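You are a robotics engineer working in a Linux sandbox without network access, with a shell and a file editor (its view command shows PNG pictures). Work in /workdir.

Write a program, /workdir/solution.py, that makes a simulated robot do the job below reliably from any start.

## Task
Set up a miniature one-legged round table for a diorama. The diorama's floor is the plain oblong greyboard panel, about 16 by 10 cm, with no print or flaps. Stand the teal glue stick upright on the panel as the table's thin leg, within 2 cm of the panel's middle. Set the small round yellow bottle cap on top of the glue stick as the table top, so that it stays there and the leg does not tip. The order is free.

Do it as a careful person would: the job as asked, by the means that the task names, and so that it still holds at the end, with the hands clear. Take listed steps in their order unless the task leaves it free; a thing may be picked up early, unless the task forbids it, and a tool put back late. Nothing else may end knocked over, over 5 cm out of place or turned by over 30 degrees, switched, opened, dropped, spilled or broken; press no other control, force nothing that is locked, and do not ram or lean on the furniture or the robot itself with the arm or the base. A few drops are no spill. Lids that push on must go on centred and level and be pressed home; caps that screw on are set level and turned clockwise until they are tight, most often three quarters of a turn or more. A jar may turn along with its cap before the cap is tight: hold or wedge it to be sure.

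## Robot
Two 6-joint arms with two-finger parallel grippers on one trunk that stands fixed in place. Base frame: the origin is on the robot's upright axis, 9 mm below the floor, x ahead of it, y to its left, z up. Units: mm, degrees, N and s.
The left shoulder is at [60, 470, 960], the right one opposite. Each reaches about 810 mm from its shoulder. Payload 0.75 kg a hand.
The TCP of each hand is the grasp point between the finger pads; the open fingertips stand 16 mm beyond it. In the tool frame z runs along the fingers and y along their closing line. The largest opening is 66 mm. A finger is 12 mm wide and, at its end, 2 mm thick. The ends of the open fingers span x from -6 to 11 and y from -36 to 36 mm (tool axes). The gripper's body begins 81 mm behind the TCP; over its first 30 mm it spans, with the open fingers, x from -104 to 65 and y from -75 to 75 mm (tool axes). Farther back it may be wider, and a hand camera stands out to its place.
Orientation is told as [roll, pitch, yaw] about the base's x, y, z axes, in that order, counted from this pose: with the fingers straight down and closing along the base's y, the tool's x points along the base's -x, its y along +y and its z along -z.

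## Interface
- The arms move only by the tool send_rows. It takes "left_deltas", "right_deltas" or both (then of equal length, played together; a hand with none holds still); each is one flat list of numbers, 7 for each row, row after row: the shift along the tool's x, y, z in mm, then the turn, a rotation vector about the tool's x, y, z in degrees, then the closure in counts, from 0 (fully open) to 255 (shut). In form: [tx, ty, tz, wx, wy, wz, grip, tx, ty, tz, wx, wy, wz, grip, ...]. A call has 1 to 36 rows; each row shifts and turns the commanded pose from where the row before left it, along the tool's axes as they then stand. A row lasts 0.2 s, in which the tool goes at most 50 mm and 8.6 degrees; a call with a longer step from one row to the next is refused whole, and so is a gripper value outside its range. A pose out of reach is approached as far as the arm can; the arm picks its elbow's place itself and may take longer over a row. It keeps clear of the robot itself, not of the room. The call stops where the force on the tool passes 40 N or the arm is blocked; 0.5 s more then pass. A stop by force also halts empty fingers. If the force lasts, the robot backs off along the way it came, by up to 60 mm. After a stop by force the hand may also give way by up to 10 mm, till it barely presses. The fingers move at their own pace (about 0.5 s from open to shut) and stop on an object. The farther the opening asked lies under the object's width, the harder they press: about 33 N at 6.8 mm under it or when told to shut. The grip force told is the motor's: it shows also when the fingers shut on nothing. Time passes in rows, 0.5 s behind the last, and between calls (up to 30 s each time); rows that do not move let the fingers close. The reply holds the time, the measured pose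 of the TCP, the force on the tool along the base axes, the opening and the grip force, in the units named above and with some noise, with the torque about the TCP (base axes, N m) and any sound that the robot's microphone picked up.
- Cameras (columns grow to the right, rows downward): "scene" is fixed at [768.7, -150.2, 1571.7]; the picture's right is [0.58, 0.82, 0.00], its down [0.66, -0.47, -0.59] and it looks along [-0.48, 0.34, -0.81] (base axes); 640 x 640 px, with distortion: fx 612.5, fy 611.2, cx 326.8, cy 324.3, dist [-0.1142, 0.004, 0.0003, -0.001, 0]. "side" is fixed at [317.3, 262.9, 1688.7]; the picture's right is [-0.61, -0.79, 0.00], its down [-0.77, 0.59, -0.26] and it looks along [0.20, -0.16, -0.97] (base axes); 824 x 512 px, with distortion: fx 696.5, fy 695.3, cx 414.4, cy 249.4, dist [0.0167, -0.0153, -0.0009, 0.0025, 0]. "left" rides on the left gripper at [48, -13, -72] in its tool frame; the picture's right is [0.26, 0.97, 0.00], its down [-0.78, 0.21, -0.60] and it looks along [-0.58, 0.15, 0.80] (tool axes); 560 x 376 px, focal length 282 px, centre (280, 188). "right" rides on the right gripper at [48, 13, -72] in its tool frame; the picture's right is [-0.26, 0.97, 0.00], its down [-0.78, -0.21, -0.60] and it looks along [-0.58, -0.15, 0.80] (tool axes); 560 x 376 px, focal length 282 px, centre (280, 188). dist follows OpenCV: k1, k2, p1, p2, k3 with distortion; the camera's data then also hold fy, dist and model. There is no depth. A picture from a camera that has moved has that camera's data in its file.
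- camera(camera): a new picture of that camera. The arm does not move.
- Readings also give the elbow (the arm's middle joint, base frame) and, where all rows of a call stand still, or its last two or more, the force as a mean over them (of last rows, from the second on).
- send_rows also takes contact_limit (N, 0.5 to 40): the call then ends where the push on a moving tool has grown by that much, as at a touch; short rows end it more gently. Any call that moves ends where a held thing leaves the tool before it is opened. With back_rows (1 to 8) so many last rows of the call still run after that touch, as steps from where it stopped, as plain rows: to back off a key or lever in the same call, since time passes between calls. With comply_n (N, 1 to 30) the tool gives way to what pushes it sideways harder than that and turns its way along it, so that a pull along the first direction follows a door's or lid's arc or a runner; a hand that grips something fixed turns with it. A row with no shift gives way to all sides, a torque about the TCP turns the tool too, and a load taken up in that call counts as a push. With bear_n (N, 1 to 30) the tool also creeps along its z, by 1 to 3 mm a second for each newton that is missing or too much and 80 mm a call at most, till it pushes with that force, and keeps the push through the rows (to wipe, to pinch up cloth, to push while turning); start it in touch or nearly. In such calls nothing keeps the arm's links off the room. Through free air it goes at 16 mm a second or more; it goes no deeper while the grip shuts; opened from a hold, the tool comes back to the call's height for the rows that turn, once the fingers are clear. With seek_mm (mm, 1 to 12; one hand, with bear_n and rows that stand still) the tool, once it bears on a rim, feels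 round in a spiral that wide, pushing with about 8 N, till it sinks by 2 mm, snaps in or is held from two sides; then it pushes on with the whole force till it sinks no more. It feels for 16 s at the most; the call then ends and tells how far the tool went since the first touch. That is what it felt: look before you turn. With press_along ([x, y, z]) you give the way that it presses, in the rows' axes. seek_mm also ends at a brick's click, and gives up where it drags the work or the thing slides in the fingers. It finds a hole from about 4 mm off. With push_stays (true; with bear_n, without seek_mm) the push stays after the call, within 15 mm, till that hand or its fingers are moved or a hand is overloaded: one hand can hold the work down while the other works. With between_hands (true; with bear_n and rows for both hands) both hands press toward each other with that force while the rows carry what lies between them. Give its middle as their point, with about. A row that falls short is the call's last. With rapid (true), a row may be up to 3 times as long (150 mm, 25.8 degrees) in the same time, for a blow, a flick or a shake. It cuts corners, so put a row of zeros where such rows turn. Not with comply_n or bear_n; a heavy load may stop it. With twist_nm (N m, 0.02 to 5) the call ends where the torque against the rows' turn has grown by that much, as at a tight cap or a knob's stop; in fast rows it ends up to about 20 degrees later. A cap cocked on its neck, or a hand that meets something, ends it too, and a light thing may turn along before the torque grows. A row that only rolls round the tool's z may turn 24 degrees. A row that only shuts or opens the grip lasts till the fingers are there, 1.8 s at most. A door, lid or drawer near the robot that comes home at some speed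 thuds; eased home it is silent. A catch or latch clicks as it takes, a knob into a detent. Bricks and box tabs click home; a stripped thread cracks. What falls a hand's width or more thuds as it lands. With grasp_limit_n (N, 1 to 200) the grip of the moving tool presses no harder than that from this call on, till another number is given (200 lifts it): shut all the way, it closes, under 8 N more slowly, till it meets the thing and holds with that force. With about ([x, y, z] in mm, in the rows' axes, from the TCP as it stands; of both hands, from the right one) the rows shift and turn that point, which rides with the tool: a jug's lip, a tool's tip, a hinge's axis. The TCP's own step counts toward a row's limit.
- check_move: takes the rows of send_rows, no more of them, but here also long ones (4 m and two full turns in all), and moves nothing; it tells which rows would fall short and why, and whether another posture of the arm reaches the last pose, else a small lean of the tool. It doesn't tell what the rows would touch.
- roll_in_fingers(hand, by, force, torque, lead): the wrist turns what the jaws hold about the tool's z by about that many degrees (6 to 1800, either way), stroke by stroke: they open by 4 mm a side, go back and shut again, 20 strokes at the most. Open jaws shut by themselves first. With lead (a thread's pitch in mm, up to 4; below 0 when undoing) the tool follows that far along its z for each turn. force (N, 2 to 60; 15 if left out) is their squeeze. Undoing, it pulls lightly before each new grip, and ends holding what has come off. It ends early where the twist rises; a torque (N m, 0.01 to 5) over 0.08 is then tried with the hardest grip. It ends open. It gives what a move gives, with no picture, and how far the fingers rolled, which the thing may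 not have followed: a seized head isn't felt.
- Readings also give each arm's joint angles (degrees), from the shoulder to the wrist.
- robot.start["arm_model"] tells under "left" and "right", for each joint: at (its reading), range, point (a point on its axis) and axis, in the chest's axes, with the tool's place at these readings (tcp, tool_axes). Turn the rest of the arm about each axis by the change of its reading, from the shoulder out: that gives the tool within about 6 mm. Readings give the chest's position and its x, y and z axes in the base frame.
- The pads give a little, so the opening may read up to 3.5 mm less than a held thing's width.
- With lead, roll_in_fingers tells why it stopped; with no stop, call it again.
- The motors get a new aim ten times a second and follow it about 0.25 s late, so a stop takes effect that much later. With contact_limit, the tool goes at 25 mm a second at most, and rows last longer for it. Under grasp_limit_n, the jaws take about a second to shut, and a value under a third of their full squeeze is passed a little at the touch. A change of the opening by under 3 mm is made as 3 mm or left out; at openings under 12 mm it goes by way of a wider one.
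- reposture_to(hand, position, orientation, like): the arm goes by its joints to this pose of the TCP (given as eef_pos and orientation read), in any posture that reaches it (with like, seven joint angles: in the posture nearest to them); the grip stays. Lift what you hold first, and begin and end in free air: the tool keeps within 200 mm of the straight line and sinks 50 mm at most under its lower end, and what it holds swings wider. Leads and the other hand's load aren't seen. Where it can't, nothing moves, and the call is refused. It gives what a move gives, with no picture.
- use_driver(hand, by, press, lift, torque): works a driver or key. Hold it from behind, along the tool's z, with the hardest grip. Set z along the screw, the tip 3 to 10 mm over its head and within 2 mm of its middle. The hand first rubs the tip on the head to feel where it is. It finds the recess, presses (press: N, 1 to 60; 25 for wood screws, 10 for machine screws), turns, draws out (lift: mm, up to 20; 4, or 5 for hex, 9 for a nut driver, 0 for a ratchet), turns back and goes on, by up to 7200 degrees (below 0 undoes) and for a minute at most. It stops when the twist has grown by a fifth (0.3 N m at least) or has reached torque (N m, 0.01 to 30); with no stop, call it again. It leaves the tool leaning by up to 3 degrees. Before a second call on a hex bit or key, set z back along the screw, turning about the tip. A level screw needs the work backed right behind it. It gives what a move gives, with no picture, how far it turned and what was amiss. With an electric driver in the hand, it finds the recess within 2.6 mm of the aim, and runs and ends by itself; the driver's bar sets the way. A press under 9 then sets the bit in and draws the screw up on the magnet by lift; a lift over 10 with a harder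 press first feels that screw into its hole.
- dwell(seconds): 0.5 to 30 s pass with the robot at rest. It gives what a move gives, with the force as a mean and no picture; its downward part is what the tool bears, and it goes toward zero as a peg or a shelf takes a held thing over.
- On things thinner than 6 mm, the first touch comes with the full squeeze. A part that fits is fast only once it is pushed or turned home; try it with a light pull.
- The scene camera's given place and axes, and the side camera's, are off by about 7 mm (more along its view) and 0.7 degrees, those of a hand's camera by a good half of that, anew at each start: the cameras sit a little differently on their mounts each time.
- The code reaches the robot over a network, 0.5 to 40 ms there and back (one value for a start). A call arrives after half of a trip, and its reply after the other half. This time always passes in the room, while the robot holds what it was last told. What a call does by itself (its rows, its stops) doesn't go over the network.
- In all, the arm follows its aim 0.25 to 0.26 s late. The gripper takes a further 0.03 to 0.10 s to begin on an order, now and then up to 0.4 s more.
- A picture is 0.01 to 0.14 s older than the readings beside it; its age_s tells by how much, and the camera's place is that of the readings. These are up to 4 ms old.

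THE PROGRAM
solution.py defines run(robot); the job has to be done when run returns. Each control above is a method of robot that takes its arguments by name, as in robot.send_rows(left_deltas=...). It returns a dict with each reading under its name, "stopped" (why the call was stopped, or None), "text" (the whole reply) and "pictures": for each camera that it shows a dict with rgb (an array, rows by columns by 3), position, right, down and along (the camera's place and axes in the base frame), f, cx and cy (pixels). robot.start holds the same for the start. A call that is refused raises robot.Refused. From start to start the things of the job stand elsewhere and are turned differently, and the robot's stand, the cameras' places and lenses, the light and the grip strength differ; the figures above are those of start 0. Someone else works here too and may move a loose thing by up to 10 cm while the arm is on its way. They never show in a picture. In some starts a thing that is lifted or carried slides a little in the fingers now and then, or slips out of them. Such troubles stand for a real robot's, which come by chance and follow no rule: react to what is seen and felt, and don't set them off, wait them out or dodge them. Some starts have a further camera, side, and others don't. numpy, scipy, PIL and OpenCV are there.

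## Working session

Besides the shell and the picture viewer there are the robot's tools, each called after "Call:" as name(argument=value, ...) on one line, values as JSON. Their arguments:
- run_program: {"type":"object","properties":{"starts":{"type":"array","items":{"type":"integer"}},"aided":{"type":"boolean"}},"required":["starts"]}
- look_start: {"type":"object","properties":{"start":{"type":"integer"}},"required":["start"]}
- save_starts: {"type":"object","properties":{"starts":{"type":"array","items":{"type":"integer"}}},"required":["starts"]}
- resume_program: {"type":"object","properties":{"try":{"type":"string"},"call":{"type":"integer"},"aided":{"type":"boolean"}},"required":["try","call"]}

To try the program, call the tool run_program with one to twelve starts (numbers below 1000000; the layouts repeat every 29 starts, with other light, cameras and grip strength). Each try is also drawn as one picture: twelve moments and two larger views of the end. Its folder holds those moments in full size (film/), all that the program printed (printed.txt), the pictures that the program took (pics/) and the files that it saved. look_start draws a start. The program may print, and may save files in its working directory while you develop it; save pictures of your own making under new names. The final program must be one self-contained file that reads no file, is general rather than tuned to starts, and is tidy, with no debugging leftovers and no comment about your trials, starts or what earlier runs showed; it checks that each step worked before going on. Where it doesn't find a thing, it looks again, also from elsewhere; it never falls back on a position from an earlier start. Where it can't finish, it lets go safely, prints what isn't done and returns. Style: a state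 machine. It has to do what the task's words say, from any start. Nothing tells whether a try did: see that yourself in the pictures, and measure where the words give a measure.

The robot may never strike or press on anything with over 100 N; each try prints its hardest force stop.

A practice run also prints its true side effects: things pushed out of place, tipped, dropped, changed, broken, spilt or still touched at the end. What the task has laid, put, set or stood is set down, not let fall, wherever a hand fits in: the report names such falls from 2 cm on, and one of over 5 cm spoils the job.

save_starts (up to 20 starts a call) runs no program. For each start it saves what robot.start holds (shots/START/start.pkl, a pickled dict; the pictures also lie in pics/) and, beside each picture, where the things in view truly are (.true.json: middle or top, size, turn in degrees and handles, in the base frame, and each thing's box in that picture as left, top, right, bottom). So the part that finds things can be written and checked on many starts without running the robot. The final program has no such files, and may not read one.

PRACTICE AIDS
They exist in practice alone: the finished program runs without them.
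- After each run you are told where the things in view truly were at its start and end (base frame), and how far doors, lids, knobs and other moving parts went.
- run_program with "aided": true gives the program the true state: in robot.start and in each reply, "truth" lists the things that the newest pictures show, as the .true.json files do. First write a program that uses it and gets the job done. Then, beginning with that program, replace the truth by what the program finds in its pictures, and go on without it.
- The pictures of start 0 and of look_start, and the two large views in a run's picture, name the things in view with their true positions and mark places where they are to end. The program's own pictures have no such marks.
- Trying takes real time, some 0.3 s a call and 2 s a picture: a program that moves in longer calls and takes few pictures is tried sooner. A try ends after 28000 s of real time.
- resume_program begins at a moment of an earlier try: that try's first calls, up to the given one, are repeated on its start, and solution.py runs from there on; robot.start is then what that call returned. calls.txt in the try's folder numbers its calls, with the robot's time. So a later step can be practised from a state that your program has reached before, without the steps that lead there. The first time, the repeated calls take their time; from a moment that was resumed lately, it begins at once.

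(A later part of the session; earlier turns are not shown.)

```bash
cd /workdir && grep -n "^class \|^def \|    def " solution.py | sed -n '60,200p'; grep -n "Setback(" solution.py; ls runs/033_start602103/pics | tr '\n' ' '; ls runs/033_start602103/film
```

```text
452:    def marked(self, colour, points):
456:    def eye(self):
459:    def project(self, points):
472:    def shows(self, points, margin=0):
476:    def rays(self, pixels):
482:    def at_height(self, pixels, height):
486:    def grain(self, points):
492:    def bench_points(self, height):
499:    def speckle(self, grid, cell, contrast=0.025):
510:def match_patches(first, second, size, reach):
539:class Tie:
542:    def __init__(self, view, other, points, other_points, weights):
548:    def misfit(self, height, pose, other_pose):
549:        def spots(camera, rays):
555:    def trust(self, misfit):
558:    def agreeing(self, height):
563:class Expectation:
566:    def __init__(self, views, pose, shift, angle):
570:    def misfit(self, _, pose, origin=np.eye(4)):
575:    def trust(self, _):
579:class Bench:
584:    def __init__(self, height):
588:    def last_view(self, name):
591:    def add(self, view, step=np.eye(4)):
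609:    def register(self, view, others, widely):
628:    def partners(self, view):
634:        def worth(other):
646:    def matches(self, view, other, cell, size, reach):
658:    def tie(self, view, other, reach):
663:    def rough_ties(self, view, others):
678:    def adjust(self, free, new_ties=()):
683:        def nudged(pose, change):
716:def across(axis):
722:def raised(thing, rise):
727:def hull_sides(pixels):
733:def hull_distance(shape, pixels):
741:class Kind:
757:class Cylinder:
765:    def at(self, part):
769:    def foot(self):
773:    def top(self):
777:    def tilt(self):
781:    def lying(self):
785:    def lowest(self):
789:    def moved(self, pose):
792:    def stood_at(self, foot):
795:    def swung(self, rotation_vector):
802:    def pixels_per_mm(self, view):
805:    def silhouette(self, view):
810:    def circles(self, view):
818:    def seen_from_foot(self, view):
822:    def outline_distance(self, view, pixels):
830:    def traced(self, view):
839:    def ring_contrast(self, views):
851:    def support(self, view):
867:    def evidence(self, views):
870:    def evidence_past_hand(self, views):
874:    def borne_out(self, views):
881:    def fit(self, views, shifts, swings, reach, size=0.0):
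888:        def changed(amounts):
895:        def misfit(amounts, chosen):
916:    def fit_resting(self, views, reach=10.0):
920:    def fit_perched(self, views):
924:    def fit_held(self, views, tool_axes, bumped):
939:def guesses(like, view, level):
953:def find_cylinder(like, views, level):
955:    def merit(body):
974:class Panel:
981:    def off_middle(self, thing):
984:    def covers(self, points, margin=0.0):
989:def surface_maps(views, grid, cell, things):
1019:def best_oblong(maps, favour, cell, yaw):
1028:    def mean(image, rows, columns):
1031:    def roughness(rows, columns):
1061:def find_panel(views, level, things, last, least_merit):
1071:    def best_of(yaws):
1081:class Clutter:
1088:    def __init__(self, views, level, panel):
1093:        def seen_through(height):
1106:    def bare_mask(view):
1116:    def before_front_edge(self):
1122:    def near(self, body, margin):
1126:    def clear_away(self, body):
1132:    def vacant(self):
1135:    def relief(self, bystanders):
1140:    def cells(self, points):
1154:def hand_points(gap):
1166:def hand_turns(axis, held_axis):
1173:def grip_pose(thing, part, axes):
1182:def backed_off(pose, rise):
1189:def excess(*amounts):
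1194:class Errand:
1205:class Planner:
1212:    def __init__(self, arms, clutter, bystanders, failures):
1221:    def arm_points(arm, poses, tool_points):
1230:    def strain(arm, poses):
1236:    def costs(self, arm, poses):
1244:    def hindrance(self, arm, poses):
1261:    def grips(self, thing):
1272:    def resting_places(self, thing):
1281:    def plan(self, thing, goal):
1298:    def place_pose(self, arm, held, goal):
1305:    def parking_place(self, arm, held):
1312:    def route(self, arm, goal, held=None):
1327:class State(Enum):
1344:class Job:
1361:    def __init__(self, robot):
1379:    def run(self):
1396:    def take_in(self, name, reply):
1404:    def follow_bench(self, rise):
1413:    def look(self, *names):
1422:    def look_all(self):
1426:    def planner(self, moving=None):
1430:    def take_lookout(self, arm, lookout):
1440:    def cap_on(self, stick):
1447:    def find_things(self):
1456:    def onto_panel(self, thing, panel):
1462:    def stick_goal(self):
1465:    def cap_goal(self):
1469:    def pick_pose(self):
1474:    def place_pose(self):
1480:    def holding(self):
1483:    def check_grip(self):
1487:    def measure_held(self, views, bumped=False):
1494:    def purchase(self):
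1501:    def begin(self):
1508:    def survey(self):
1512:    def look_round(self):
1531:    def decide(self):
1555:    def approach(self):
1574:    def grasp(self):
1588:    def carry_over(self):
1603:    def align(self):
1625:    def put_aside(self):
1633:    def set_down(self):
1643:    def seat_cap(self):
1665:    def release(self):
1676:    def recover(self):
1688:    def give_up(self):
1703:def run(robot):
29:class Setback(Exception):
247:            raise Setback("the %s arm was stopped (%s)" % (self.side, reply["stopped"] or "out of reach"))
282:            raise Setback("the way is out of the %s arm's reach" % self.side)
291:            raise Setback("the %s hand did not arrive" % self.side)
1485:            raise Setback("the %s is not in the fingers" % self.errand.thing.kind.name)
1570:                raise Setback("the %s is not seen where it was" % kind.name)
1670:            raise Setback("the fingers did not open")
000_left.json 000_left.png 000_right.json 000_right.png 000_scene.json 000_scene.png 000_side.json 000_side.png 007_scene.json 007_scene.png 008_left.json 008_left.png 009_right.json 009_right.png 010_side.json 010_side.png 014_scene.json 014_scene.png 015_left.json 015_left.png 016_right.json 016_right.png 017_side.json 017_side.png 024_scene.json 024_scene.png 025_left.json 025_left.png 026_right.json 026_right.png 027_side.json 027_side.png 034_scene.json 034_scene.png 035_left.json 035_left.png 036_right.json 036_right.png 037_side.json 037_side.png 043_left.json 043_left.png 045_left.json 045_left.png 051_left.json 051_left.png 055_left.json 055_left.png 056_scene.json 056_scene.png 057_right.json 057_right.png 058_side.json 058_side.png 060_left.json 060_left.png 072_scene.json 072_scene.png 073_left.json 073_left.png 074_right.json 074_right.png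 075_side.json 075_side.png 078_right.json 078_right.png 079_right.json 079_right.png 080_scene.json 080_scene.png 081_left.json 081_left.png 082_side.json 082_side.png 091_scene.json 091_scene.png 092_left.json 092_left.png 093_right.json 093_right.png 094_side.json 094_side.png 097_left.json 097_left.png 099_left.json 099_left.png 104_left.json 104_left.png 109_left.json 109_left.png 110_scene.json 110_scene.png 111_right.json 111_right.png 112_side.json 112_side.png 114_left.json 114_left.png 116_left.json 116_left.png 117_scene.json 117_scene.png 118_right.json 118_right.png 119_side.json 119_side.png 121_left.json 121_left.png 133_scene.json 133_scene.png 134_left.json 134_left.png 135_right.json 135_right.png 136_side.json 136_side.png 138_left.json 138_left.png 141_left.json 141_left.png 146_left.json 146_left.png 150_left.json 150_left.png 151_scene.json 151_scene.png 152_right.json 152_right.png 153_side.json 153_side.png 155_left.json 155_left.png 156_scene.json 156_scene.png 157_right.json 157_right.png 158_side.json 158_side.png 160_left.json 160_left.png 172_scene.json 172_scene.png 173_left.json 173_left.png 174_right.json 174_right.png 175_side.json 175_side.png 177_right.json 177_right.png 180_right.json 180_right.png 185_right.json 185_right.png 188_right.json 188_right.png 189_scene.json 189_scene.png 190_left.json 190_left.png 191_side.json 191_side.png 193_right.json 193_right.png 194_scene.json 194_scene.png 195_left.json 195_left.png 196_side.json 196_side.png 219_right.json 219_right.png 225_scene.json 225_scene.png 226_left.json 226_left.png 227_right.json 227_right.png 228_side.json 228_side.png 00_0s.png
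01_26s.png
02_54s.png
03_87s.png
04_133s.png
05_151s.png
06_177s.png
07_214s.png
08_263s.png
09_302s.png
10_340s.png
11_376s.png
```

```bash
cd /workdir && cat runs/033_start602103/calls.txt | awk '{printf "%s | ", $0} END {print ""}'
```

```text
1 4.1 s reposture_to | 2 5.3 s reposture_to | 3 8.5 s send_rows | 4 11.6 s send_rows | 5 11.6 s camera | 6 11.7 s camera | 7 13.0 s camera | 8 14.3 s camera | 9 25.8 s send_rows | 10 29.4 s send_rows | 11 29.4 s camera | 12 29.5 s camera | 13 30.8 s camera | 14 32.2 s camera | 15 44.4 s send_rows | 16 48.1 s send_rows | 17 54.1 s send_rows | 18 57.2 s send_rows | 19 57.2 s camera | 20 57.3 s camera | 21 58.9 s camera | 22 60.2 s camera | 23 75.5 s send_rows | 24 78.6 s send_rows | 25 84.2 s send_rows | 26 87.0 s send_rows | 27 87.0 s camera | 28 87.1 s camera | 29 88.7 s camera | 30 90.4 s camera | 31 108.0 s send_rows | 32 110.8 s send_rows | 33 117.5 s send_rows | 34 117.5 s camera | 35 120.0 s send_rows | 36 120.0 s camera | 37 122.7 s send_rows | 38 124.1 s send_rows | 39 124.8 s send_rows | 40 126.3 s send_rows | 41 126.3 s camera | 42 128.3 s send_rows | 43 132.9 s send_rows | 44 132.9 s camera | 45 133.7 s camera | 46 133.8 s camera | 47 135.3 s camera | 48 136.8 s send_rows | 49 136.8 s camera | 50 138.8 s send_rows | 51 139.5 s send_rows | 52 140.2 s send_rows | 53 141.0 s send_rows | 54 141.7 s send_rows | 55 142.4 s send_rows | 56 143.9 s send_rows | 57 146.2 s send_rows | 58 151.0 s send_rows | 59 151.0 s camera | 60 151.1 s camera | 61 152.7 s camera | 62 154.1 s camera | 63 163.7 s send_rows | 64 163.7 s camera | 65 164.6 s camera | 66 165.4 s camera | 67 165.5 s camera | 68 166.9 s camera | 69 167.7 s send_rows | 70 169.0 s send_rows | 71 169.8 s reposture_to | 72 170.5 s send_rows | 73 171.8 s send_rows | 74 172.8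 s reposture_to | 75 177.3 s send_rows | 76 177.3 s camera | 77 177.4 s camera | 78 178.8 s camera | 79 180.3 s camera | 80 193.5 s send_rows | 81 193.5 s camera | 82 195.9 s send_rows | 83 195.9 s camera | 84 198.4 s send_rows | 85 199.9 s send_rows | 86 200.6 s send_rows | 87 202.1 s send_rows | 88 202.1 s camera | 89 204.2 s send_rows | 90 212.0 s send_rows | 91 213.3 s send_rows | 92 213.3 s camera | 93 214.1 s camera | 94 214.2 s camera | 95 215.5 s camera | 96 219.9 s send_rows | 97 219.9 s camera | 98 223.0 s send_rows | 99 223.0 s camera | 100 223.8 s camera | 101 223.9 s camera | 102 225.2 s camera | 103 229.4 s send_rows | 104 229.4 s camera | 105 231.4 s send_rows | 106 232.1 s send_rows | 107 232.8 s send_rows | 108 233.6 s send_rows | 109 234.3 s send_rows | 110 235.0 s send_rows | 111 236.5 s send_rows | 112 239.4 s send_rows | 113 247.2 s send_rows | 114 247.9 s send_rows | 115 247.9 s camera | 116 248.0 s camera | 117 249.5 s camera | 118 250.9 s camera | 119 260.5 s send_rows | 120 260.5 s camera | 121 262.8 s send_rows | 122 262.8 s camera | 123 265.2 s send_rows | 124 266.7 s send_rows | 125 267.4 s send_rows | 126 268.9 s send_rows | 127 268.9 s camera | 128 271.0 s send_rows | 129 277.9 s send_rows | 130 277.9 s camera | 131 278.6 s camera | 132 278.7 s camera | 133 280.1 s camera | 134 285.1 s send_rows | 135 285.1 s camera | 136 285.8 s camera | 137 285.8 s camera | 138 287.2 s camera | 139 291.7 s send_rows | 140 291.7 s camera | 141 293.7 s send_rows | 142 294.4 s send_rows | 143 295.1 s send_rows | 144 295.8 s send_rows | 145 296.5 s send_rows | 146 297.3 s send_rows | 147 298.0 s send_rows | 148 299.5 s send_rows | 149 302.2 s send_rows | 150 308.6 s send_rows | 151 308.6 s camera | 152 308.7 s camera | 153 310.3 s camera | 154 311.7 s camera |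 155 323.2 s send_rows | 156 323.2 s camera | 157 325.3 s send_rows | 158 325.3 s camera | 159 327.5 s send_rows | 160 329.0 s send_rows | 161 329.7 s send_rows | 162 331.6 s send_rows | 163 331.7 s camera | 164 333.6 s send_rows | 165 339.3 s send_rows | 166 339.3 s camera | 167 340.2 s camera | 168 340.3 s camera | 169 341.6 s camera | 170 343.6 s send_rows | 171 343.6 s camera | 172 344.3 s camera | 173 344.4 s camera | 174 345.8 s camera | 175 346.9 s send_rows | 176 347.6 s send_rows | 177 348.3 s send_rows | 178 349.0 s send_rows | 179 349.7 s send_rows | 180 350.5 s send_rows | 181 351.2 s send_rows | 182 351.9 s send_rows | 183 352.6 s send_rows | 184 353.3 s send_rows | 185 354.0 s send_rows | 186 354.8 s send_rows | 187 355.5 s send_rows | 188 356.2 s send_rows | 189 356.9 s send_rows | 190 357.6 s send_rows | 191 358.4 s send_rows | 192 359.1 s send_rows | 193 359.8 s send_rows | 194 360.5 s send_rows | 195 361.2 s send_rows | 196 361.9 s send_rows | 197 362.0 s camera | 198 363.8 s send_rows | 199 365.3 s send_rows | 200 368.0 s send_rows | 201 372.8 s send_rows | 202 372.8 s camera | 203 372.8 s camera | 204 374.2 s camera | 205 375.9 s camera | 
```

```bash
cd /workdir && sed -n '1268,1311p;1376,1395p;1456,1704p' solution.py
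```

```text
            table[:, level] = [self.costs(arm, grip_pose(thing, part, axes[level])) for arm in self.arms]
        best_axes = axes[np.arange(len(axes)), costs.argmin(axis=-1)]
        return costs.min(axis=-1).ravel(), best_axes.reshape(-1, 3, 3)

    def resting_places(self, thing):
        """Ways to put the thing down on bare bench in front of the robot."""
        free = self.clutter.vacant() & (self.wide_tops == self.clutter.level)
        axes = [heading(angle) for angle in range(0, 360, 30)] if thing.kind is STICK and thing.lying else []
        for x, y, axis in itertools.product(range(380, 600, 40), range(-320, 321, 40), [UP] + axes):
            place = replace(thing, middle=np.array([x, y, 0.0]), axis=axis)
            if free[self.clutter.cells(place.at([0.1, 0.5, 0.9]))].all():
                yield raised(place, self.clutter.level - place.lowest)

    def plan(self, thing, goal):
        """The errand that takes a thing to its goal or toward it; with no goal, out of the way."""
        here, axes = self.grips(thing)
        there = self.grips(goal)[0] if goal else here + np.inf
        targets, costs = [goal], (here + there)[None]
        stops = list(self.resting_places(thing)) if costs.min() > self.DETOUR_COST + 1 else []
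        if stops:
            table = np.array([self.grips(stop)[0] + length(stop.middle - thing.middle) / 1000
                              for stop in stops])
            rest = (table + there).min(axis=1, keepdims=True) if goal else 0.0
            by_second_stop = (table + rest).min(axis=0) + 2 * self.DETOUR_COST
            rest = np.minimum(rest, (table + by_second_stop).min(axis=1, keepdims=True))
            targets, costs = targets + stops, np.r_[costs, here + table + self.DETOUR_COST + rest]
        target, grip = np.unravel_index(costs.argmin(), costs.shape)
        part, arm, _ = list(itertools.product(thing.kind.grip_parts, self.arms, self.SLANTS))[grip]
        return Errand(arm, thing, part, axes[grip], targets[target], target == 0, costs.min())

    def place_pose(self, arm, held, goal):
        """The cost of the best tool pose that brings a held thing to its goal, and that pose."""
        axes = hand_turns(goal.axis, held.axis)
        poses = make_pose(goal.middle - axes @ held.middle, axes)
        costs = self.costs(arm, poses) + np.abs(arm.joints_for(poses) - arm.joints)[:, 5] / 300
        return costs.min(), poses[costs.argmin()]

    def parking_place(self, arm, held):
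        """The handiest place on the bench for a held thing, or None."""
        thing = held.moved(arm.pose)
        options = [(self.place_pose(arm, held, place)[0] + length(place.middle - thing.middle) / 100, place)
                   for place in self.resting_places(thing)]
        return min([(np.inf, None), *options], key=itemgetter(0))[1]

        self.looks = self.errands = self.setbacks = self.carries = self.balks = 0
        self.left_to_do = "the glue stick is not on the panel, and the cap is not on the stick"

    def run(self):
        steps = {State.BEGIN: self.begin, State.SURVEY: self.survey, State.LOOK: self.look_round,
                 State.DECIDE: self.decide, State.APPROACH: self.approach, State.GRASP: self.grasp,
                 State.CARRY: self.carry_over, State.ALIGN: self.align, State.SET_DOWN: self.set_down,
                 State.SEAT_CAP: self.seat_cap, State.RELEASE: self.release,
                 State.RECOVER: self.recover, State.GIVE_UP: self.give_up}
        state = State.BEGIN
        while state is not State.END:
            try:
                state = steps[state]()
            except self.troubles as trouble:
                print("Setback in %s: %s" % (state.name, trouble))
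                self.setbacks += 1
                state = State.RECOVER if self.setbacks <= self.MOST_SETBACKS else State.GIVE_UP

    # ---- helpers

    def onto_panel(self, thing, panel):
        """A thing that was taken to rest on the bench, raised if the panel is under it."""
        if thing.lowest > self.bench.height + 1 or not panel.covers(thing.middle):
            return thing
        return raised(thing, Panel.THICKNESS).fit_resting(self.views)

    def stick_goal(self):
        return self.things[STICK].stood_at(self.panel.middle)

    def cap_goal(self):
        """The cap with its rim level with the stick's top."""
        return self.things[CAP].stood_at(self.things[STICK].top)

    def pick_pose(self):
        thing = self.things[self.errand.thing.kind]
        axes = swing_between(self.errand.thing.axis, thing.axis) @ self.errand.axes
        return grip_pose(thing, self.errand.part, axes)

    def place_pose(self):
        """The pose nearest to the hand's own that has the held thing at its goal."""
        axes, goal = self.errand.arm.pose[:3, :3], self.errand.goal
        axes = swing_between(axes @ self.held.axis, goal.axis) @ axes
        return make_pose(goal.middle - axes @ self.held.middle, axes)

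    def holding(self):
        return self.held is not None and -5 < self.errand.arm.gap - 2 * self.held.radius < 3.5

    def check_grip(self):
        if not self.holding():
            raise Setback("the %s is not in the fingers" % self.errand.thing.kind.name)

    def measure_held(self, views, bumped=False):
        """See how the thing sits in the fingers; gives how far it has slid there."""
        self.check_grip()
        before, pose = self.held, self.errand.arm.pose
        self.held = before.moved(pose).fit_held(views, pose[:3, :3], bumped).moved(inverse(pose))
        return length(self.held.middle - before.middle)

    def purchase(self):
        """How far the fingertips reach down past the held thing's top."""
        corners = np.array([[PAD[0] + side, 0, TIP_BEYOND_TCP] for side in (-6, 6)])
        return ((self.held.top - corners) @ self.held.axis).max()

    # ---- states

    def begin(self):
        for name in self.cameras:
            self.take_in(name, self.robot.start)
        for arm in self.arms.values():
            arm.rise_afresh(max(self.bench.height + self.LOOKOUTS[0][2] - arm.pose[2, 3], 0) + 10)
        return State.SURVEY

    def survey(self):
        self.views, self.looks = [], 0
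        return State.LOOK

    def look_round(self):
        if self.looks == len(self.LOOKOUTS):
            self.left_to_do = "the table is not set up: the panel, the stick and the cap were not all found"
            return State.GIVE_UP
        for arm in self.arms.values():
            self.take_lookout(arm, self.LOOKOUTS[self.looks])
        self.looks += 1
        stick, cap = self.find_things() if self.look(*self.cameras) else (None, None)
        panel = stick and cap and find_panel(
            self.views, self.bench.height, [stick, cap], self.panel, 0.4 - 0.2 * self.looks)
        if not panel:
            return State.LOOK
        stick, cap = (self.onto_panel(thing, panel) for thing in (stick, cap))
        self.things, self.panel = {STICK: stick, CAP: cap}, panel
        self.clutter = Clutter(self.views, self.bench.height, panel)
        self.clutter.clear_away(stick)
        self.clutter.clear_away(cap)
        return State.DECIDE

    def decide(self):
        stick, cap = self.things[STICK], self.things[CAP]
        off_middle = self.panel.off_middle(stick)
        leg_stands = not stick.lying and off_middle < self.LEG_LEEWAY
        cap_is_up = cap.lowest > self.bench.height + stick.height / 2
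        cap_sits = (cap_is_up and length((cap.middle - stick.middle)[:2]) < stick.radius / 2
                    and (cap.tilt < self.LEVEL_CAP or cap.middle[2] < stick.top[2] - 2.5))
        if leg_stands and cap_sits:
            print("Done: the stick stands %.0f mm from the panel's middle with the cap on top." % off_middle)
            return State.END
        self.left_to_do = ("the cap is not set level on the stick" if leg_stands else
                           "the stick does not stand at the panel's middle with the cap on it")
        for arm in self.arms.values():
            self.take_lookout(arm, self.LOOKOUTS[0])
        self.errand, self.carries, self.balks, self.stick_in_doubt = None, 0, 0, False
        if leg_stands or cap_is_up:
            errand = self.planner(CAP).plan(cap, self.cap_goal() if leg_stands and not cap.lying else None)
        else:
            errand = self.planner(STICK).plan(stick, self.stick_goal())
        if errand.cost > self.AWKWARD_COST and self.looks < len(self.LOOKOUTS):
            return State.LOOK       # more of the room around it may prove to be free
        self.errand, self.errands = errand, self.errands + 1
        return State.APPROACH if errand.cost < np.inf and self.errands <= self.MOST_ERRANDS else State.GIVE_UP

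    def approach(self):
        arm, kind = self.errand.arm, self.errand.thing.kind
        if not arm.mount_shift.any():       # the fingertips have yet to be seen against the bench
            self.take_lookout(arm, self.LOOKOUTS[-1])
            self.look(arm.side)
        for rise in (Planner.HOVER, 28.0):
            goal = backed_off(self.pick_pose(), rise)
            arm.move(*(self.planner().route(arm, goal) if rise == Planner.HOVER else [goal]))
            close = self.look(arm.side)
            thing = self.things[kind]
            if thing.lowest > self.bench.height + 20:
                thing = thing.fit_perched(self.views)
            else:
                thing = thing.fit_resting(self.views, reach=6)
            if thing.evidence(close) < 0.25 and not thing.borne_out(self.look_all()):
                raise Setback("the %s is not seen where it was" % kind.name)
            self.things[kind] = thing
        return State.GRASP

    def grasp(self):
        arm, kind = self.errand.arm, self.errand.thing.kind
        pose, thing = self.pick_pose(), self.things[kind]
        arm.aim_gap(2 * thing.radius + FINGER_PLAY)
        arm.move(backed_off(pose, 10), step=8)
        arm.move(pose, step=4)
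        arm.set_gap(0, kind.grip_force)
        thing = replace(thing, size_doubt=0.004).fit(self.look(arm.side), 4 * np.eye(3), [], 10.0)
        self.things[kind], self.held = thing, thing.moved(inverse(arm.pose))
        self.check_grip()
        arm.move(shifted(arm.pose, UP * self.CARRY_GAP), step=8)
        self.check_grip()
        return State.CARRY

    def carry_over(self):
        arm, planner = self.errand.arm, self.planner(self.held.kind)
        self.carries += 1
        if self.carries > self.MOST_CARRIES:
            return State.GIVE_UP
        cost, goal = planner.place_pose(arm, self.held, self.errand.goal)
        if cost == np.inf:
            return self.put_aside()
        goal = shifted(goal, UP * self.CARRY_GAP)
        if self.errand.final and self.held.kind is CAP:     # keep aside, or the cap hides the stick
            picture_down = (goal @ arm.mount)[:3, 1] * [1, 1, 0]
            goal = shifted(goal, 38 * picture_down * length(picture_down) ** 2)
        arm.move(*planner.route(arm, shifted(goal, UP * 10), self.held), goal, step=15)
        return State.ALIGN

    def align(self):
        views, goal = self.look_all(), self.errand.goal
        slid = self.measure_held(views)
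        if self.errand.final and self.held.kind is STICK:
            stick = self.held.moved(self.errand.arm.pose)
            self.panel = find_panel(views, self.bench.height, [stick], self.panel, -0.05) or self.panel
            goal = self.stick_goal()
        elif self.errand.final:
            stick = self.things[STICK].fit_resting(views)
            if stick.evidence_past_hand(views) < 0.6:
                stick = find_cylinder(stick, views, stick.lowest)
            if not stick or stick.lying or self.panel.off_middle(stick) > self.LEG_LEEWAY + 4:
                return self.put_aside()
            self.things[STICK] = stick
            self.sidelong = [view for view in views if view.name == self.errand.arm.side]
            goal = self.cap_goal()
        moved = length(goal.middle - self.errand.goal.middle)
        self.errand = replace(self.errand, goal=goal)
        if max(moved, slid) > 10:
            return State.CARRY
        return State.SEAT_CAP if self.errand.final and self.held.kind is CAP else State.SET_DOWN

    def put_aside(self):
        """Change the errand: the held thing goes to the nearest free place on the bench."""
        goal = self.planner(self.held.kind).parking_place(self.errand.arm, self.held)
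        if goal is None:
            return State.GIVE_UP
        self.errand = replace(self.errand, goal=goal, final=False)
        return State.CARRY

    def set_down(self):
        arm = self.errand.arm
        arm.move(shifted(self.place_pose(), UP * 9), step=6)
        if self.measure_held(self.look(arm.side)) > 6:
            return State.CARRY
        pose = self.place_pose()
        arm.move(shifted(pose, UP * 2.5), step=3)
        arm.lower(self.held.middle, self.errand.goal.middle[2] - 4)
        return State.RELEASE

    def seat_cap(self):
        arm, pose = self.errand.arm, self.place_pose()
        arm.move(shifted(pose, UP * 18), shifted(pose, UP * 10), step=5)
        views = self.look_all()
        slid = self.measure_held(views)
        stick = self.things[STICK] = self.things[STICK].fit_resting(self.sidelong + views, reach=5)
        self.errand = replace(self.errand, goal=self.cap_goal())
        self.stick_in_doubt = stick.evidence_past_hand(views) < 0.3 and not self.stick_in_doubt
        if slid > 6 or self.stick_in_doubt:
            return State.CARRY
        spiral = self.balks % (self.MOST_BALKS - 1)     # the last attempt is at the middle again
        aim = stick.top + heading(137.5 * spiral) * 0.4 * np.sqrt(spiral)
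        for height in (3.5, -5.0):
            arm.line_up(self.held.foot, aim)
            arm.lower(self.held.foot, aim[2] + height)
        self.measure_held(self.look(arm.side), bumped=True)
        cap = self.held.moved(arm.pose)
        if cap.foot[2] + cap.radius * length(cap.axis[:2]) < stick.top[2] - 2:
            return State.RELEASE
        self.balks += 1
        return State.SEAT_CAP if self.balks < self.MOST_BALKS and self.purchase() > 3 else State.RELEASE

    def release(self):
        arm = self.errand.arm
        thing = self.things[self.held.kind] = self.held.moved(arm.pose)
        arm.set_gap(2 * thing.radius + FINGER_PLAY if thing.lying else FULL_GAP)
        if arm.gap < 2 * thing.radius + 8:
            raise Setback("the fingers did not open")
        self.held = None
        arm.move(backed_off(arm.pose, Planner.HOVER), step=10)
        arm.aim_gap(FULL_GAP)
        return State.SURVEY

    def recover(self):
        if self.holding():
            self.errand.arm.rise_afresh(25)
            return State.CARRY
        self.held = None
        if self.errand:
            self.failures.append(self.errand)
        for arm in self.arms.values():
            arm.set_gap(FULL_GAP)
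            arm.rise_afresh(max(self.bench.height + 170 - arm.pose[2, 3], 5))
        return State.SURVEY

    def give_up(self):
        with contextlib.suppress(*self.troubles):
            if self.holding():
                arm, planner = self.errand.arm, self.planner(self.held.kind)
                place = planner.parking_place(arm, self.held)
                pose = planner.place_pose(arm, self.held, place)[1] if place else self.pick_pose()
                arm.move(*planner.route(arm, shifted(pose, UP * 20), self.held), pose, step=8)
        for arm in self.arms.values():
            with contextlib.suppress(*self.troubles):
                arm.set_gap(FULL_GAP)
                arm.rise_afresh(max(self.bench.height + 200 - arm.pose[2, 3], 5))
        print("Not done: %s." % self.left_to_do)
        return State.END


def run(robot):
    Job(robot).run()
```

```bash
cd /workdir && python - <<'E'
from PIL import Image, ImageDraw
d='runs/033_start602103/pics/'
names=['110_scene','117_scene','121_left','133_scene','151_scene','156_scene','160_left','172_scene']
W=Image.new('RGB',(1600,800))
for i,n in enumerate(names):
    im=Image.open(d+n+'.png').convert('RGB')
    if 'scene' in n: im=im.crop((330,320,560,550))
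    im=im.resize((400,400),Image.LANCZOS)
    ImageDraw.Draw(im).text((4,4),n,fill=(255,0,0))
    W.paste(im,(400*(i%4),400*(i//4)))
W.save('/tmp/chk602103.png')
E
```

```text
(no output)
```

View /tmp/chk602103.png

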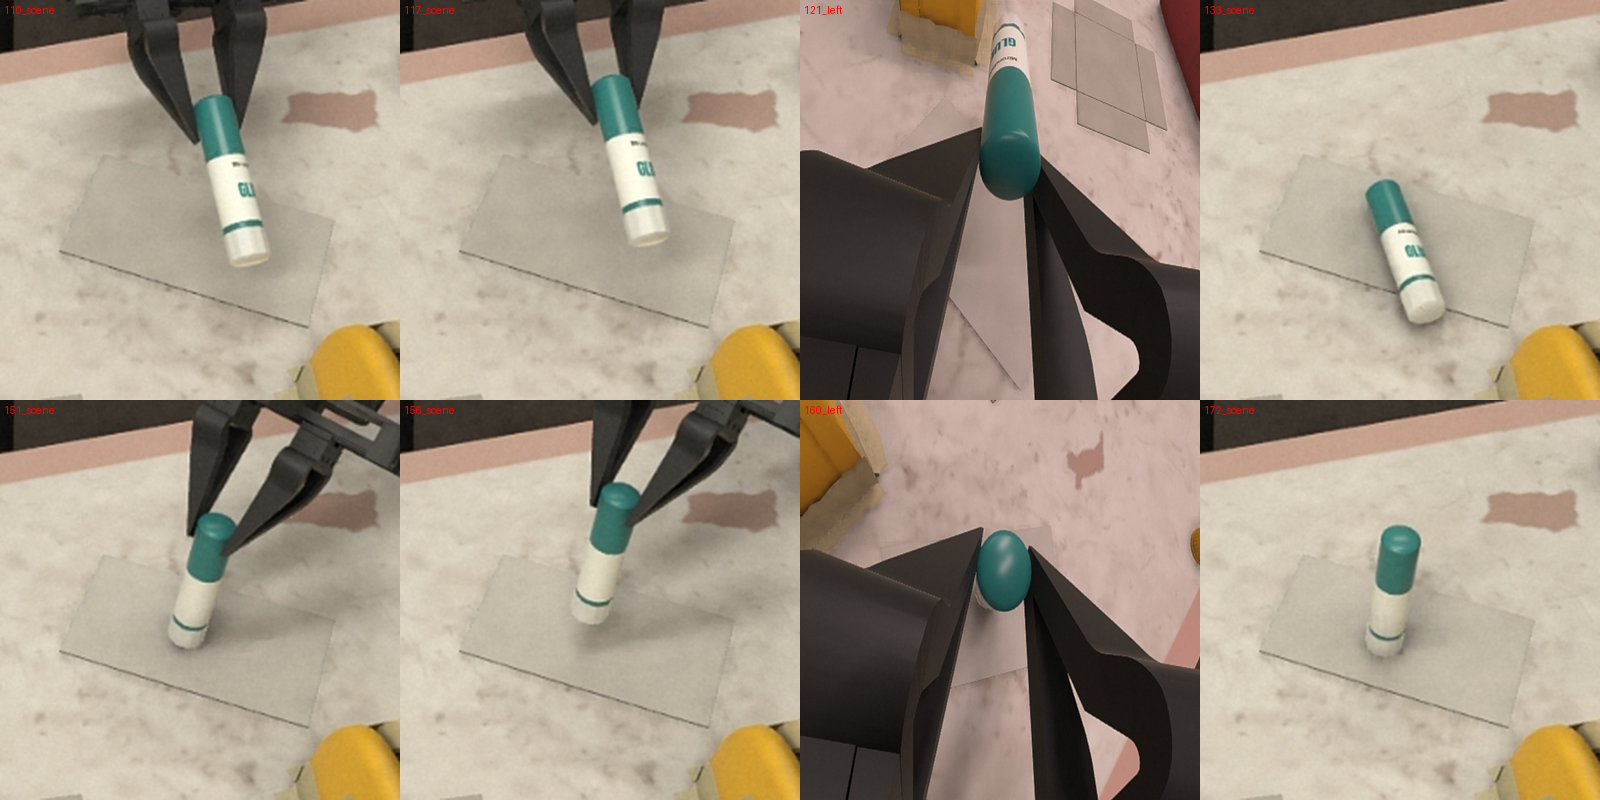

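```bash
cd /workdir && ls dev bak; cat dev/build.sh dev/final.sh; sed -n '716,972p' solution.py
```

```text
bak:
dbg_hooks.py
dbg_plain.py
final1.py
final2.py
p0_head.py
p1_arm.py
p2_view.py
p3_things.py
p4_panel.py
p5_plan.py
p6_job.py

dev:
build.sh
cal.py
clut.py
col.py
cov.py
crop.py
crop2.py
crop3.py
crops.py
d.sh
dbg.py
det.py
ed.py
fin.py
final.sh
fr.py
fr2.py
fuzz.py
held.py
held2.py
job0.py
kin.py
lag.py
lag2.py
lag3.py
lag4.py
lib.py
mem.py
mk.py
mnt.py
mont.py
noise.py
o1.py
p0_head.py
p1_arm.py
p2_view.py
p3_things.py
p4_panel.py
p5_plan.py
p6_job.py
pan.py
pan3.py
pan4.py
pan5.py
pan6.py
pan7.py
pancache.py
pick.py
plan.py
pm.py
probe_fine.py
probe_noise.py
probe_survey.py
pv.py
reg1.py
reg2.py
replay.py
ring.py
seq.py
show.py
st.py
sum.py
taps.py
tr.py
x_seat.py
cd /workdir; cat dev/p0_head.py dev/dbg.py dev/p[1-9]*.py > solution.py
cd /workdir; python - <<'P'
import glob
parts=[''.join(l for l in open(f) if '#DBG' not in l).strip('\n') for f in sorted(glob.glob('dev/p[0-6]_*.py'))]
open('solution.py','w').write('\n\n\n'.join(parts)+'\n')
P
def across(axis):
    """Two unit vectors at right angles to the axis; the first is level if the axis is."""
    first = unit(np.cross(UP if abs(axis[2]) < 0.7 else [0, 1, 0], axis))
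    return np.array([first, np.cross(axis, first)])


def raised(thing, rise):
    """The thing, if there is one, so much higher."""
    return thing and replace(thing, middle=thing.middle + UP * rise)


def hull_sides(pixels):
    """The corners of the pixels' convex hull, and the steps from each to the next."""
    corners = pixels[cv2.convexHull(np.float32(pixels), returnPoints=False)[:, 0]]
    return corners, np.roll(corners, -1, axis=0) - corners


def hull_distance(shape, pixels):
    """How far pixels lie outside the convex hull of a shape (below 0: inside)."""
    corners, sides = hull_sides(shape)
    outward = unit(sides) @ QUARTER_TURN
    return (pixels @ outward.T - (corners * outward).sum(axis=1)).max(axis=1)


@dataclass(frozen=True)
class Kind:
    name: str
    colour: str
    colour_from: float  # the colour runs from this part of the height to the top
    rounding: float     # of the top edge
    radius: float       # usual size, the first guess for the measured one
    height: float
    grip_parts: tuple   # where it is gripped, as parts of the height; upright only at the first
    grip_force: float


STICK = Kind("glue stick", "teal", 0.62, 3.0, 12.3, 96.0, (0.71, 0.5, 0.26, 0.86), 24.0)
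CAP = Kind("bottle cap", "yellow", 0.0, 1.5, 15.4, 12.5, (0.5,), 18.0)


@dataclass(frozen=True)
class Cylinder:
    kind: Kind
    middle: np.ndarray
    axis: np.ndarray    # from the foot to the top
    radius: float
    height: float
    size_doubt: float = 0.06

    def at(self, part):
        return self.middle + np.multiply.outer((np.asarray(part) - 0.5) * self.height, self.axis)

    @property
    def foot(self):
        return self.at(0.0)

    @property
    def top(self):
        return self.at(1.0)

    @property
    def tilt(self):
        return float(np.degrees(np.arccos(np.clip(self.axis[2], -1, 1))))

    @property
    def lying(self):
        return self.tilt > 60

    @property
    def lowest(self):
        drop = abs(self.axis[2]) * self.height / 2 + length(self.axis[:2]) * self.radius
        return self.middle[2] - drop

    def moved(self, pose):
        return replace(self, middle=carry(pose, self.middle), axis=pose[:3, :3] @ self.axis)

    def stood_at(self, foot):
        return replace(self, middle=foot + UP * self.height / 2, axis=UP)

    def swung(self, rotation_vector):
        """Turned about the place where it is gripped."""
        pivot, axes = self.at(self.kind.grip_parts[0]), turn(rotation_vector)
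        return self.moved(make_pose(pivot - axes @ pivot, axes))

    # ---- how it shows in the pictures

    def pixels_per_mm(self, view):
        return view.focal[0] / max((self.middle - view.eye) @ view.pose[:3, 2], 40.0)

    def silhouette(self, view):
        """The corners of the whole thing's outline, with a little to spare."""
        rim = ROUND @ across(self.axis) * (self.radius + 3)
        return np.int32(hull_sides(view.project(np.r_[self.at(-0.03) + rim, self.at(1.03) + rim]))[0])

    def circles(self, view):
        """The pixels of circles round the coloured part: at its lower end and its rounded top."""
        ring, edge = ROUND @ across(self.axis), self.kind.rounding
        circles = [(self.at(self.kind.colour_from), 0)] + [
            (self.top - self.axis * edge * (1 - np.sin(angle)), edge * (1 - np.cos(angle)))
            for angle in np.radians([0, 30, 60, 90])]
        return view.project(np.array([middle + ring * (self.radius - less) for middle, less in circles]))

    def seen_from_foot(self, view):
        """Whether the stick's white barrel hides some of its teal end."""
        return self.kind is STICK and (view.eye - self.at(STICK.colour_from)) @ self.axis < 0

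    def outline_distance(self, view, pixels):
        """How far pixels lie outside the coloured part."""
        circles = self.circles(view)
        distance = hull_distance(np.concatenate(circles), pixels)
        if self.seen_from_foot(view):
            return np.maximum(distance, -hull_distance(circles[0], pixels))
        return distance

    def traced(self, view):
        """The strongest steps of colour along where the outline is expected."""
        corners, sides = hull_sides(np.concatenate(self.circles(view)))
        way = np.r_[0, np.cumsum(np.linalg.norm(sides, axis=1) + 1e-6)]
        parts, index = np.modf(np.interp(np.arange(min(way[-1], 999)), way, np.arange(len(way))))
        corners, sides = corners[np.intp(index)], sides[np.intp(index)]
        return view.colour_steps(corners + parts[:, None] * sides, unit(sides) @ QUARTER_TURN,
                                 3 + 1.2 * self.pixels_per_mm(view), self.kind.colour)

    def ring_contrast(self, views):
        """How plainly the thin dark ring shows near the stick's foot."""
        total, spokes = 0.0, ROUND @ across(self.axis) * self.radius
        parts = np.linspace(0.1, 0.3, 15)
        for view in views:
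            near_side = spokes[np.argsort(spokes @ (self.middle - view.eye))[:11]]
            points = self.at(np.add.outer([-0.05, 0, 0.05], parts).ravel())[:, None] + near_side
            below, ring, above = np.split(sample(view.soft, view.project(points))[..., 0] + 0.1, 3)
            white = np.minimum(below, above)
            total += max(np.percentile((1 - ring / white) * (white > 0.4), 30, axis=1).max(), 0)
        return total

    def support(self, view):
        """From -1 (the view shows that it is not there) to 1 (its whole outline is there)."""
        core = self.at(np.linspace(self.kind.colour_from, 1, 5)[1:-1])
        sideways = unit(np.cross(self.axis, self.middle - view.eye)) * self.radius * 0.6
        core = np.concatenate([core, core + sideways, core - sideways])
        if self.seen_from_foot(view):
            core = core + np.cross(self.axis, sideways) * 1.3
        if not view.shows(core).any():
            return 0.0
        hidden = ~view.shows(core, 2) | view.marked("dark", core) | view.marked("yellow", core)
        wrong = ~hidden & ~view.marked(self.kind.colour, core)
        scale = self.pixels_per_mm(view)
        distance = self.outline_distance(view, view.outlines[self.kind.colour])
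        around = (5.6 * self.radius + (1 - self.kind.colour_from) * self.height) * scale
        return min((np.abs(distance) < 1 + 0.7 * scale).sum() / around, 1.0) - wrong.mean()

    def evidence(self, views):
        return sum(self.support(view) for view in views)

    def evidence_past_hand(self, views):
        """The evidence with a hand close by, which may hide it in all views but its own, the first."""
        return self.evidence(views[:1]) + sum(max(self.support(view), 0) for view in views[1:])

    def borne_out(self, views):
        """Whether the views agree on it; a cap has to show clearly in two of them."""
        supports = sorted([0, 0] + [self.support(view) for view in views])
        return sum(supports) > 0.9 and (self.kind is STICK or supports[-2] > 0.35)

    # ---- fitting it to the pictures

    def fit(self, views, shifts, swings, reach, size=0.0):
        """Fit to the outlines within reach mm.

        It may be off by about each of the shifts, each of the swings, and in its size.
        """
        shifts, swings = np.reshape(shifts, (-1, 3)), np.reshape(swings, (-1, 3))

        def changed(amounts):
            growth, shift, swing = np.split(amounts, [2, 2 + len(shifts)])
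            radius, height = np.exp(growth * size) * (self.radius, self.height)
            grown = replace(self, radius=radius, height=height)
            shift = shift @ shifts + UP * (self.lowest - grown.lowest)
            return replace(grown, middle=self.middle + shift).swung(swing @ swings)

        def misfit(amounts, chosen):
            body, parts = changed(amounts), [amounts]
            for view, pixels, soft in chosen:
                distance = body.outline_distance(view, pixels)
                eased = np.sign(distance) * soft * np.sqrt(np.log1p((distance / soft) ** 2))
                parts.append(eased * min(1.0, 6 / np.sqrt(len(pixels))))
            return np.concatenate(parts)

        amounts = np.zeros(2 + len(shifts) + len(swings))
        for near in (reach, reach / 2, 1.0, 0.5):
            body, chosen = changed(amounts), []
            for view in views:
                fine = self.kind is CAP and near < 3
                pixels = body.traced(view) if fine else view.outlines[self.kind.colour]
                limit = 2 + near * body.pixels_per_mm(view)
                pixels = pixels[np.abs(body.outline_distance(view, pixels)) < limit]
                if len(pixels) >= 8 and view.shows(body.top, -150):
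                    chosen.append((view, pixels, limit / 5))
            amounts = least_squares(misfit, amounts, args=(chosen,), max_nfev=20, ftol=1e-4).x
        return changed(amounts)

    def fit_resting(self, views, reach=10.0):
        """Fit a thing that stands or lies on a level top."""
        return self.fit(views, 20 * np.eye(3)[:2], [20 * UP] * self.lying, reach, self.size_doubt)

    def fit_perched(self, views):
        """Fit a thing that may sit at any height and tilt."""
        return self.fit(views, 10 * np.eye(3), 25 * np.eye(3)[:2], 10.0)

    def fit_held(self, views, tool_axes, bumped):
        """Fit a thing that may have slid in the fingers, or pivoted if it was bumped.

        The view of the holding hand comes first and counts most.
        """
        shifts, hinge = (tool_axes * [4, 1, 4]).T, tool_axes[:, 1]
        swings = (tool_axes * [0.2, 1.3, 0.2]).T if self.kind is CAP else []
        options = [(self.fit(views, shifts, swings, 2.5), 0.0), (self.fit(views, shifts, swings, 14.0), 0.08)]
        if bumped:
            options += [(self.swung(hinge * angle).fit(views, shifts, 5 * hinge, 12.0), 0.22)
                        for angle in (-18, 18)]
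        merits = [body.evidence(views[:1]) + body.evidence(views[1:]) / 4 - doubt for body, doubt in options]
        return options[np.argmax(merits)][0]


def guesses(like, view, level):
    """Ways in which a thing like this one could rest on the bench to give the view's patches."""
    coloured_middle = like.height * (like.kind.colour_from + 1) / 2
    for pixel, area in view.patches(like.kind.colour):
        standing = like.stood_at(view.at_height([pixel], level + coloured_middle)[0] - UP * coloured_middle)
        if not 0.3 < area / (np.pi * (like.radius * standing.pixels_per_mm(view)) ** 2) < 5:
            continue
        yield [standing]
        spot = view.at_height([pixel], level + like.radius)[0]
        angles = range(0, 360, 10) if like.kind is STICK else range(90, 270, 30)
        yield [replace(like, middle=spot - axis * (coloured_middle - like.height / 2), axis=axis)
               for axis in map(heading, angles)]


def find_cylinder(like, views, level):
    """The best supported resting place of the stick or the cap, or None."""
    def merit(body):
        if body.kind is CAP:
            return body.evidence(views) - 0.15 * len(views) * body.lying
        return body.evidence(views) + 2 * body.ring_contrast(views)

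    rough = [max(group, key=merit) for view in views for group in guesses(like, view, level)]
    rough = sorted((body for body in rough if 150 < body.middle[0] < 950), key=merit, reverse=True)
    found = [body.fit_resting(views) for body in rough[:5]]
    found = [body for body in found
             if abs(np.log(body.radius / like.kind.radius)) < 0.2 and body.borne_out(views)]
    return max(found, key=merit, default=None)


# ------------------------------------------------------------------ the panel and the clutter

WORK_LOW, WORK_HIGH = np.array([240.0, -480.0]), np.array([800.0, 480.0])
```

```bash
cd /workdir && python - <<'E'
from PIL import Image, ImageDraw
d='runs/033_start602103/pics/'
names=['099_left','104_left','109_left','114_left','116_left','121_left','141_left','146_left','150_left']
W=Image.new('RGB',(1680,1128))
for i,n in enumerate(names):
    im=Image.open(d+n+'.png').convert('RGB')
    ImageDraw.Draw(im).text((4,4),n,fill=(255,0,0))
    W.paste(im,(560*(i%3),376*(i//3)))
W.save('/tmp/chk602103b.png')
E
```

```text
(no output)
```

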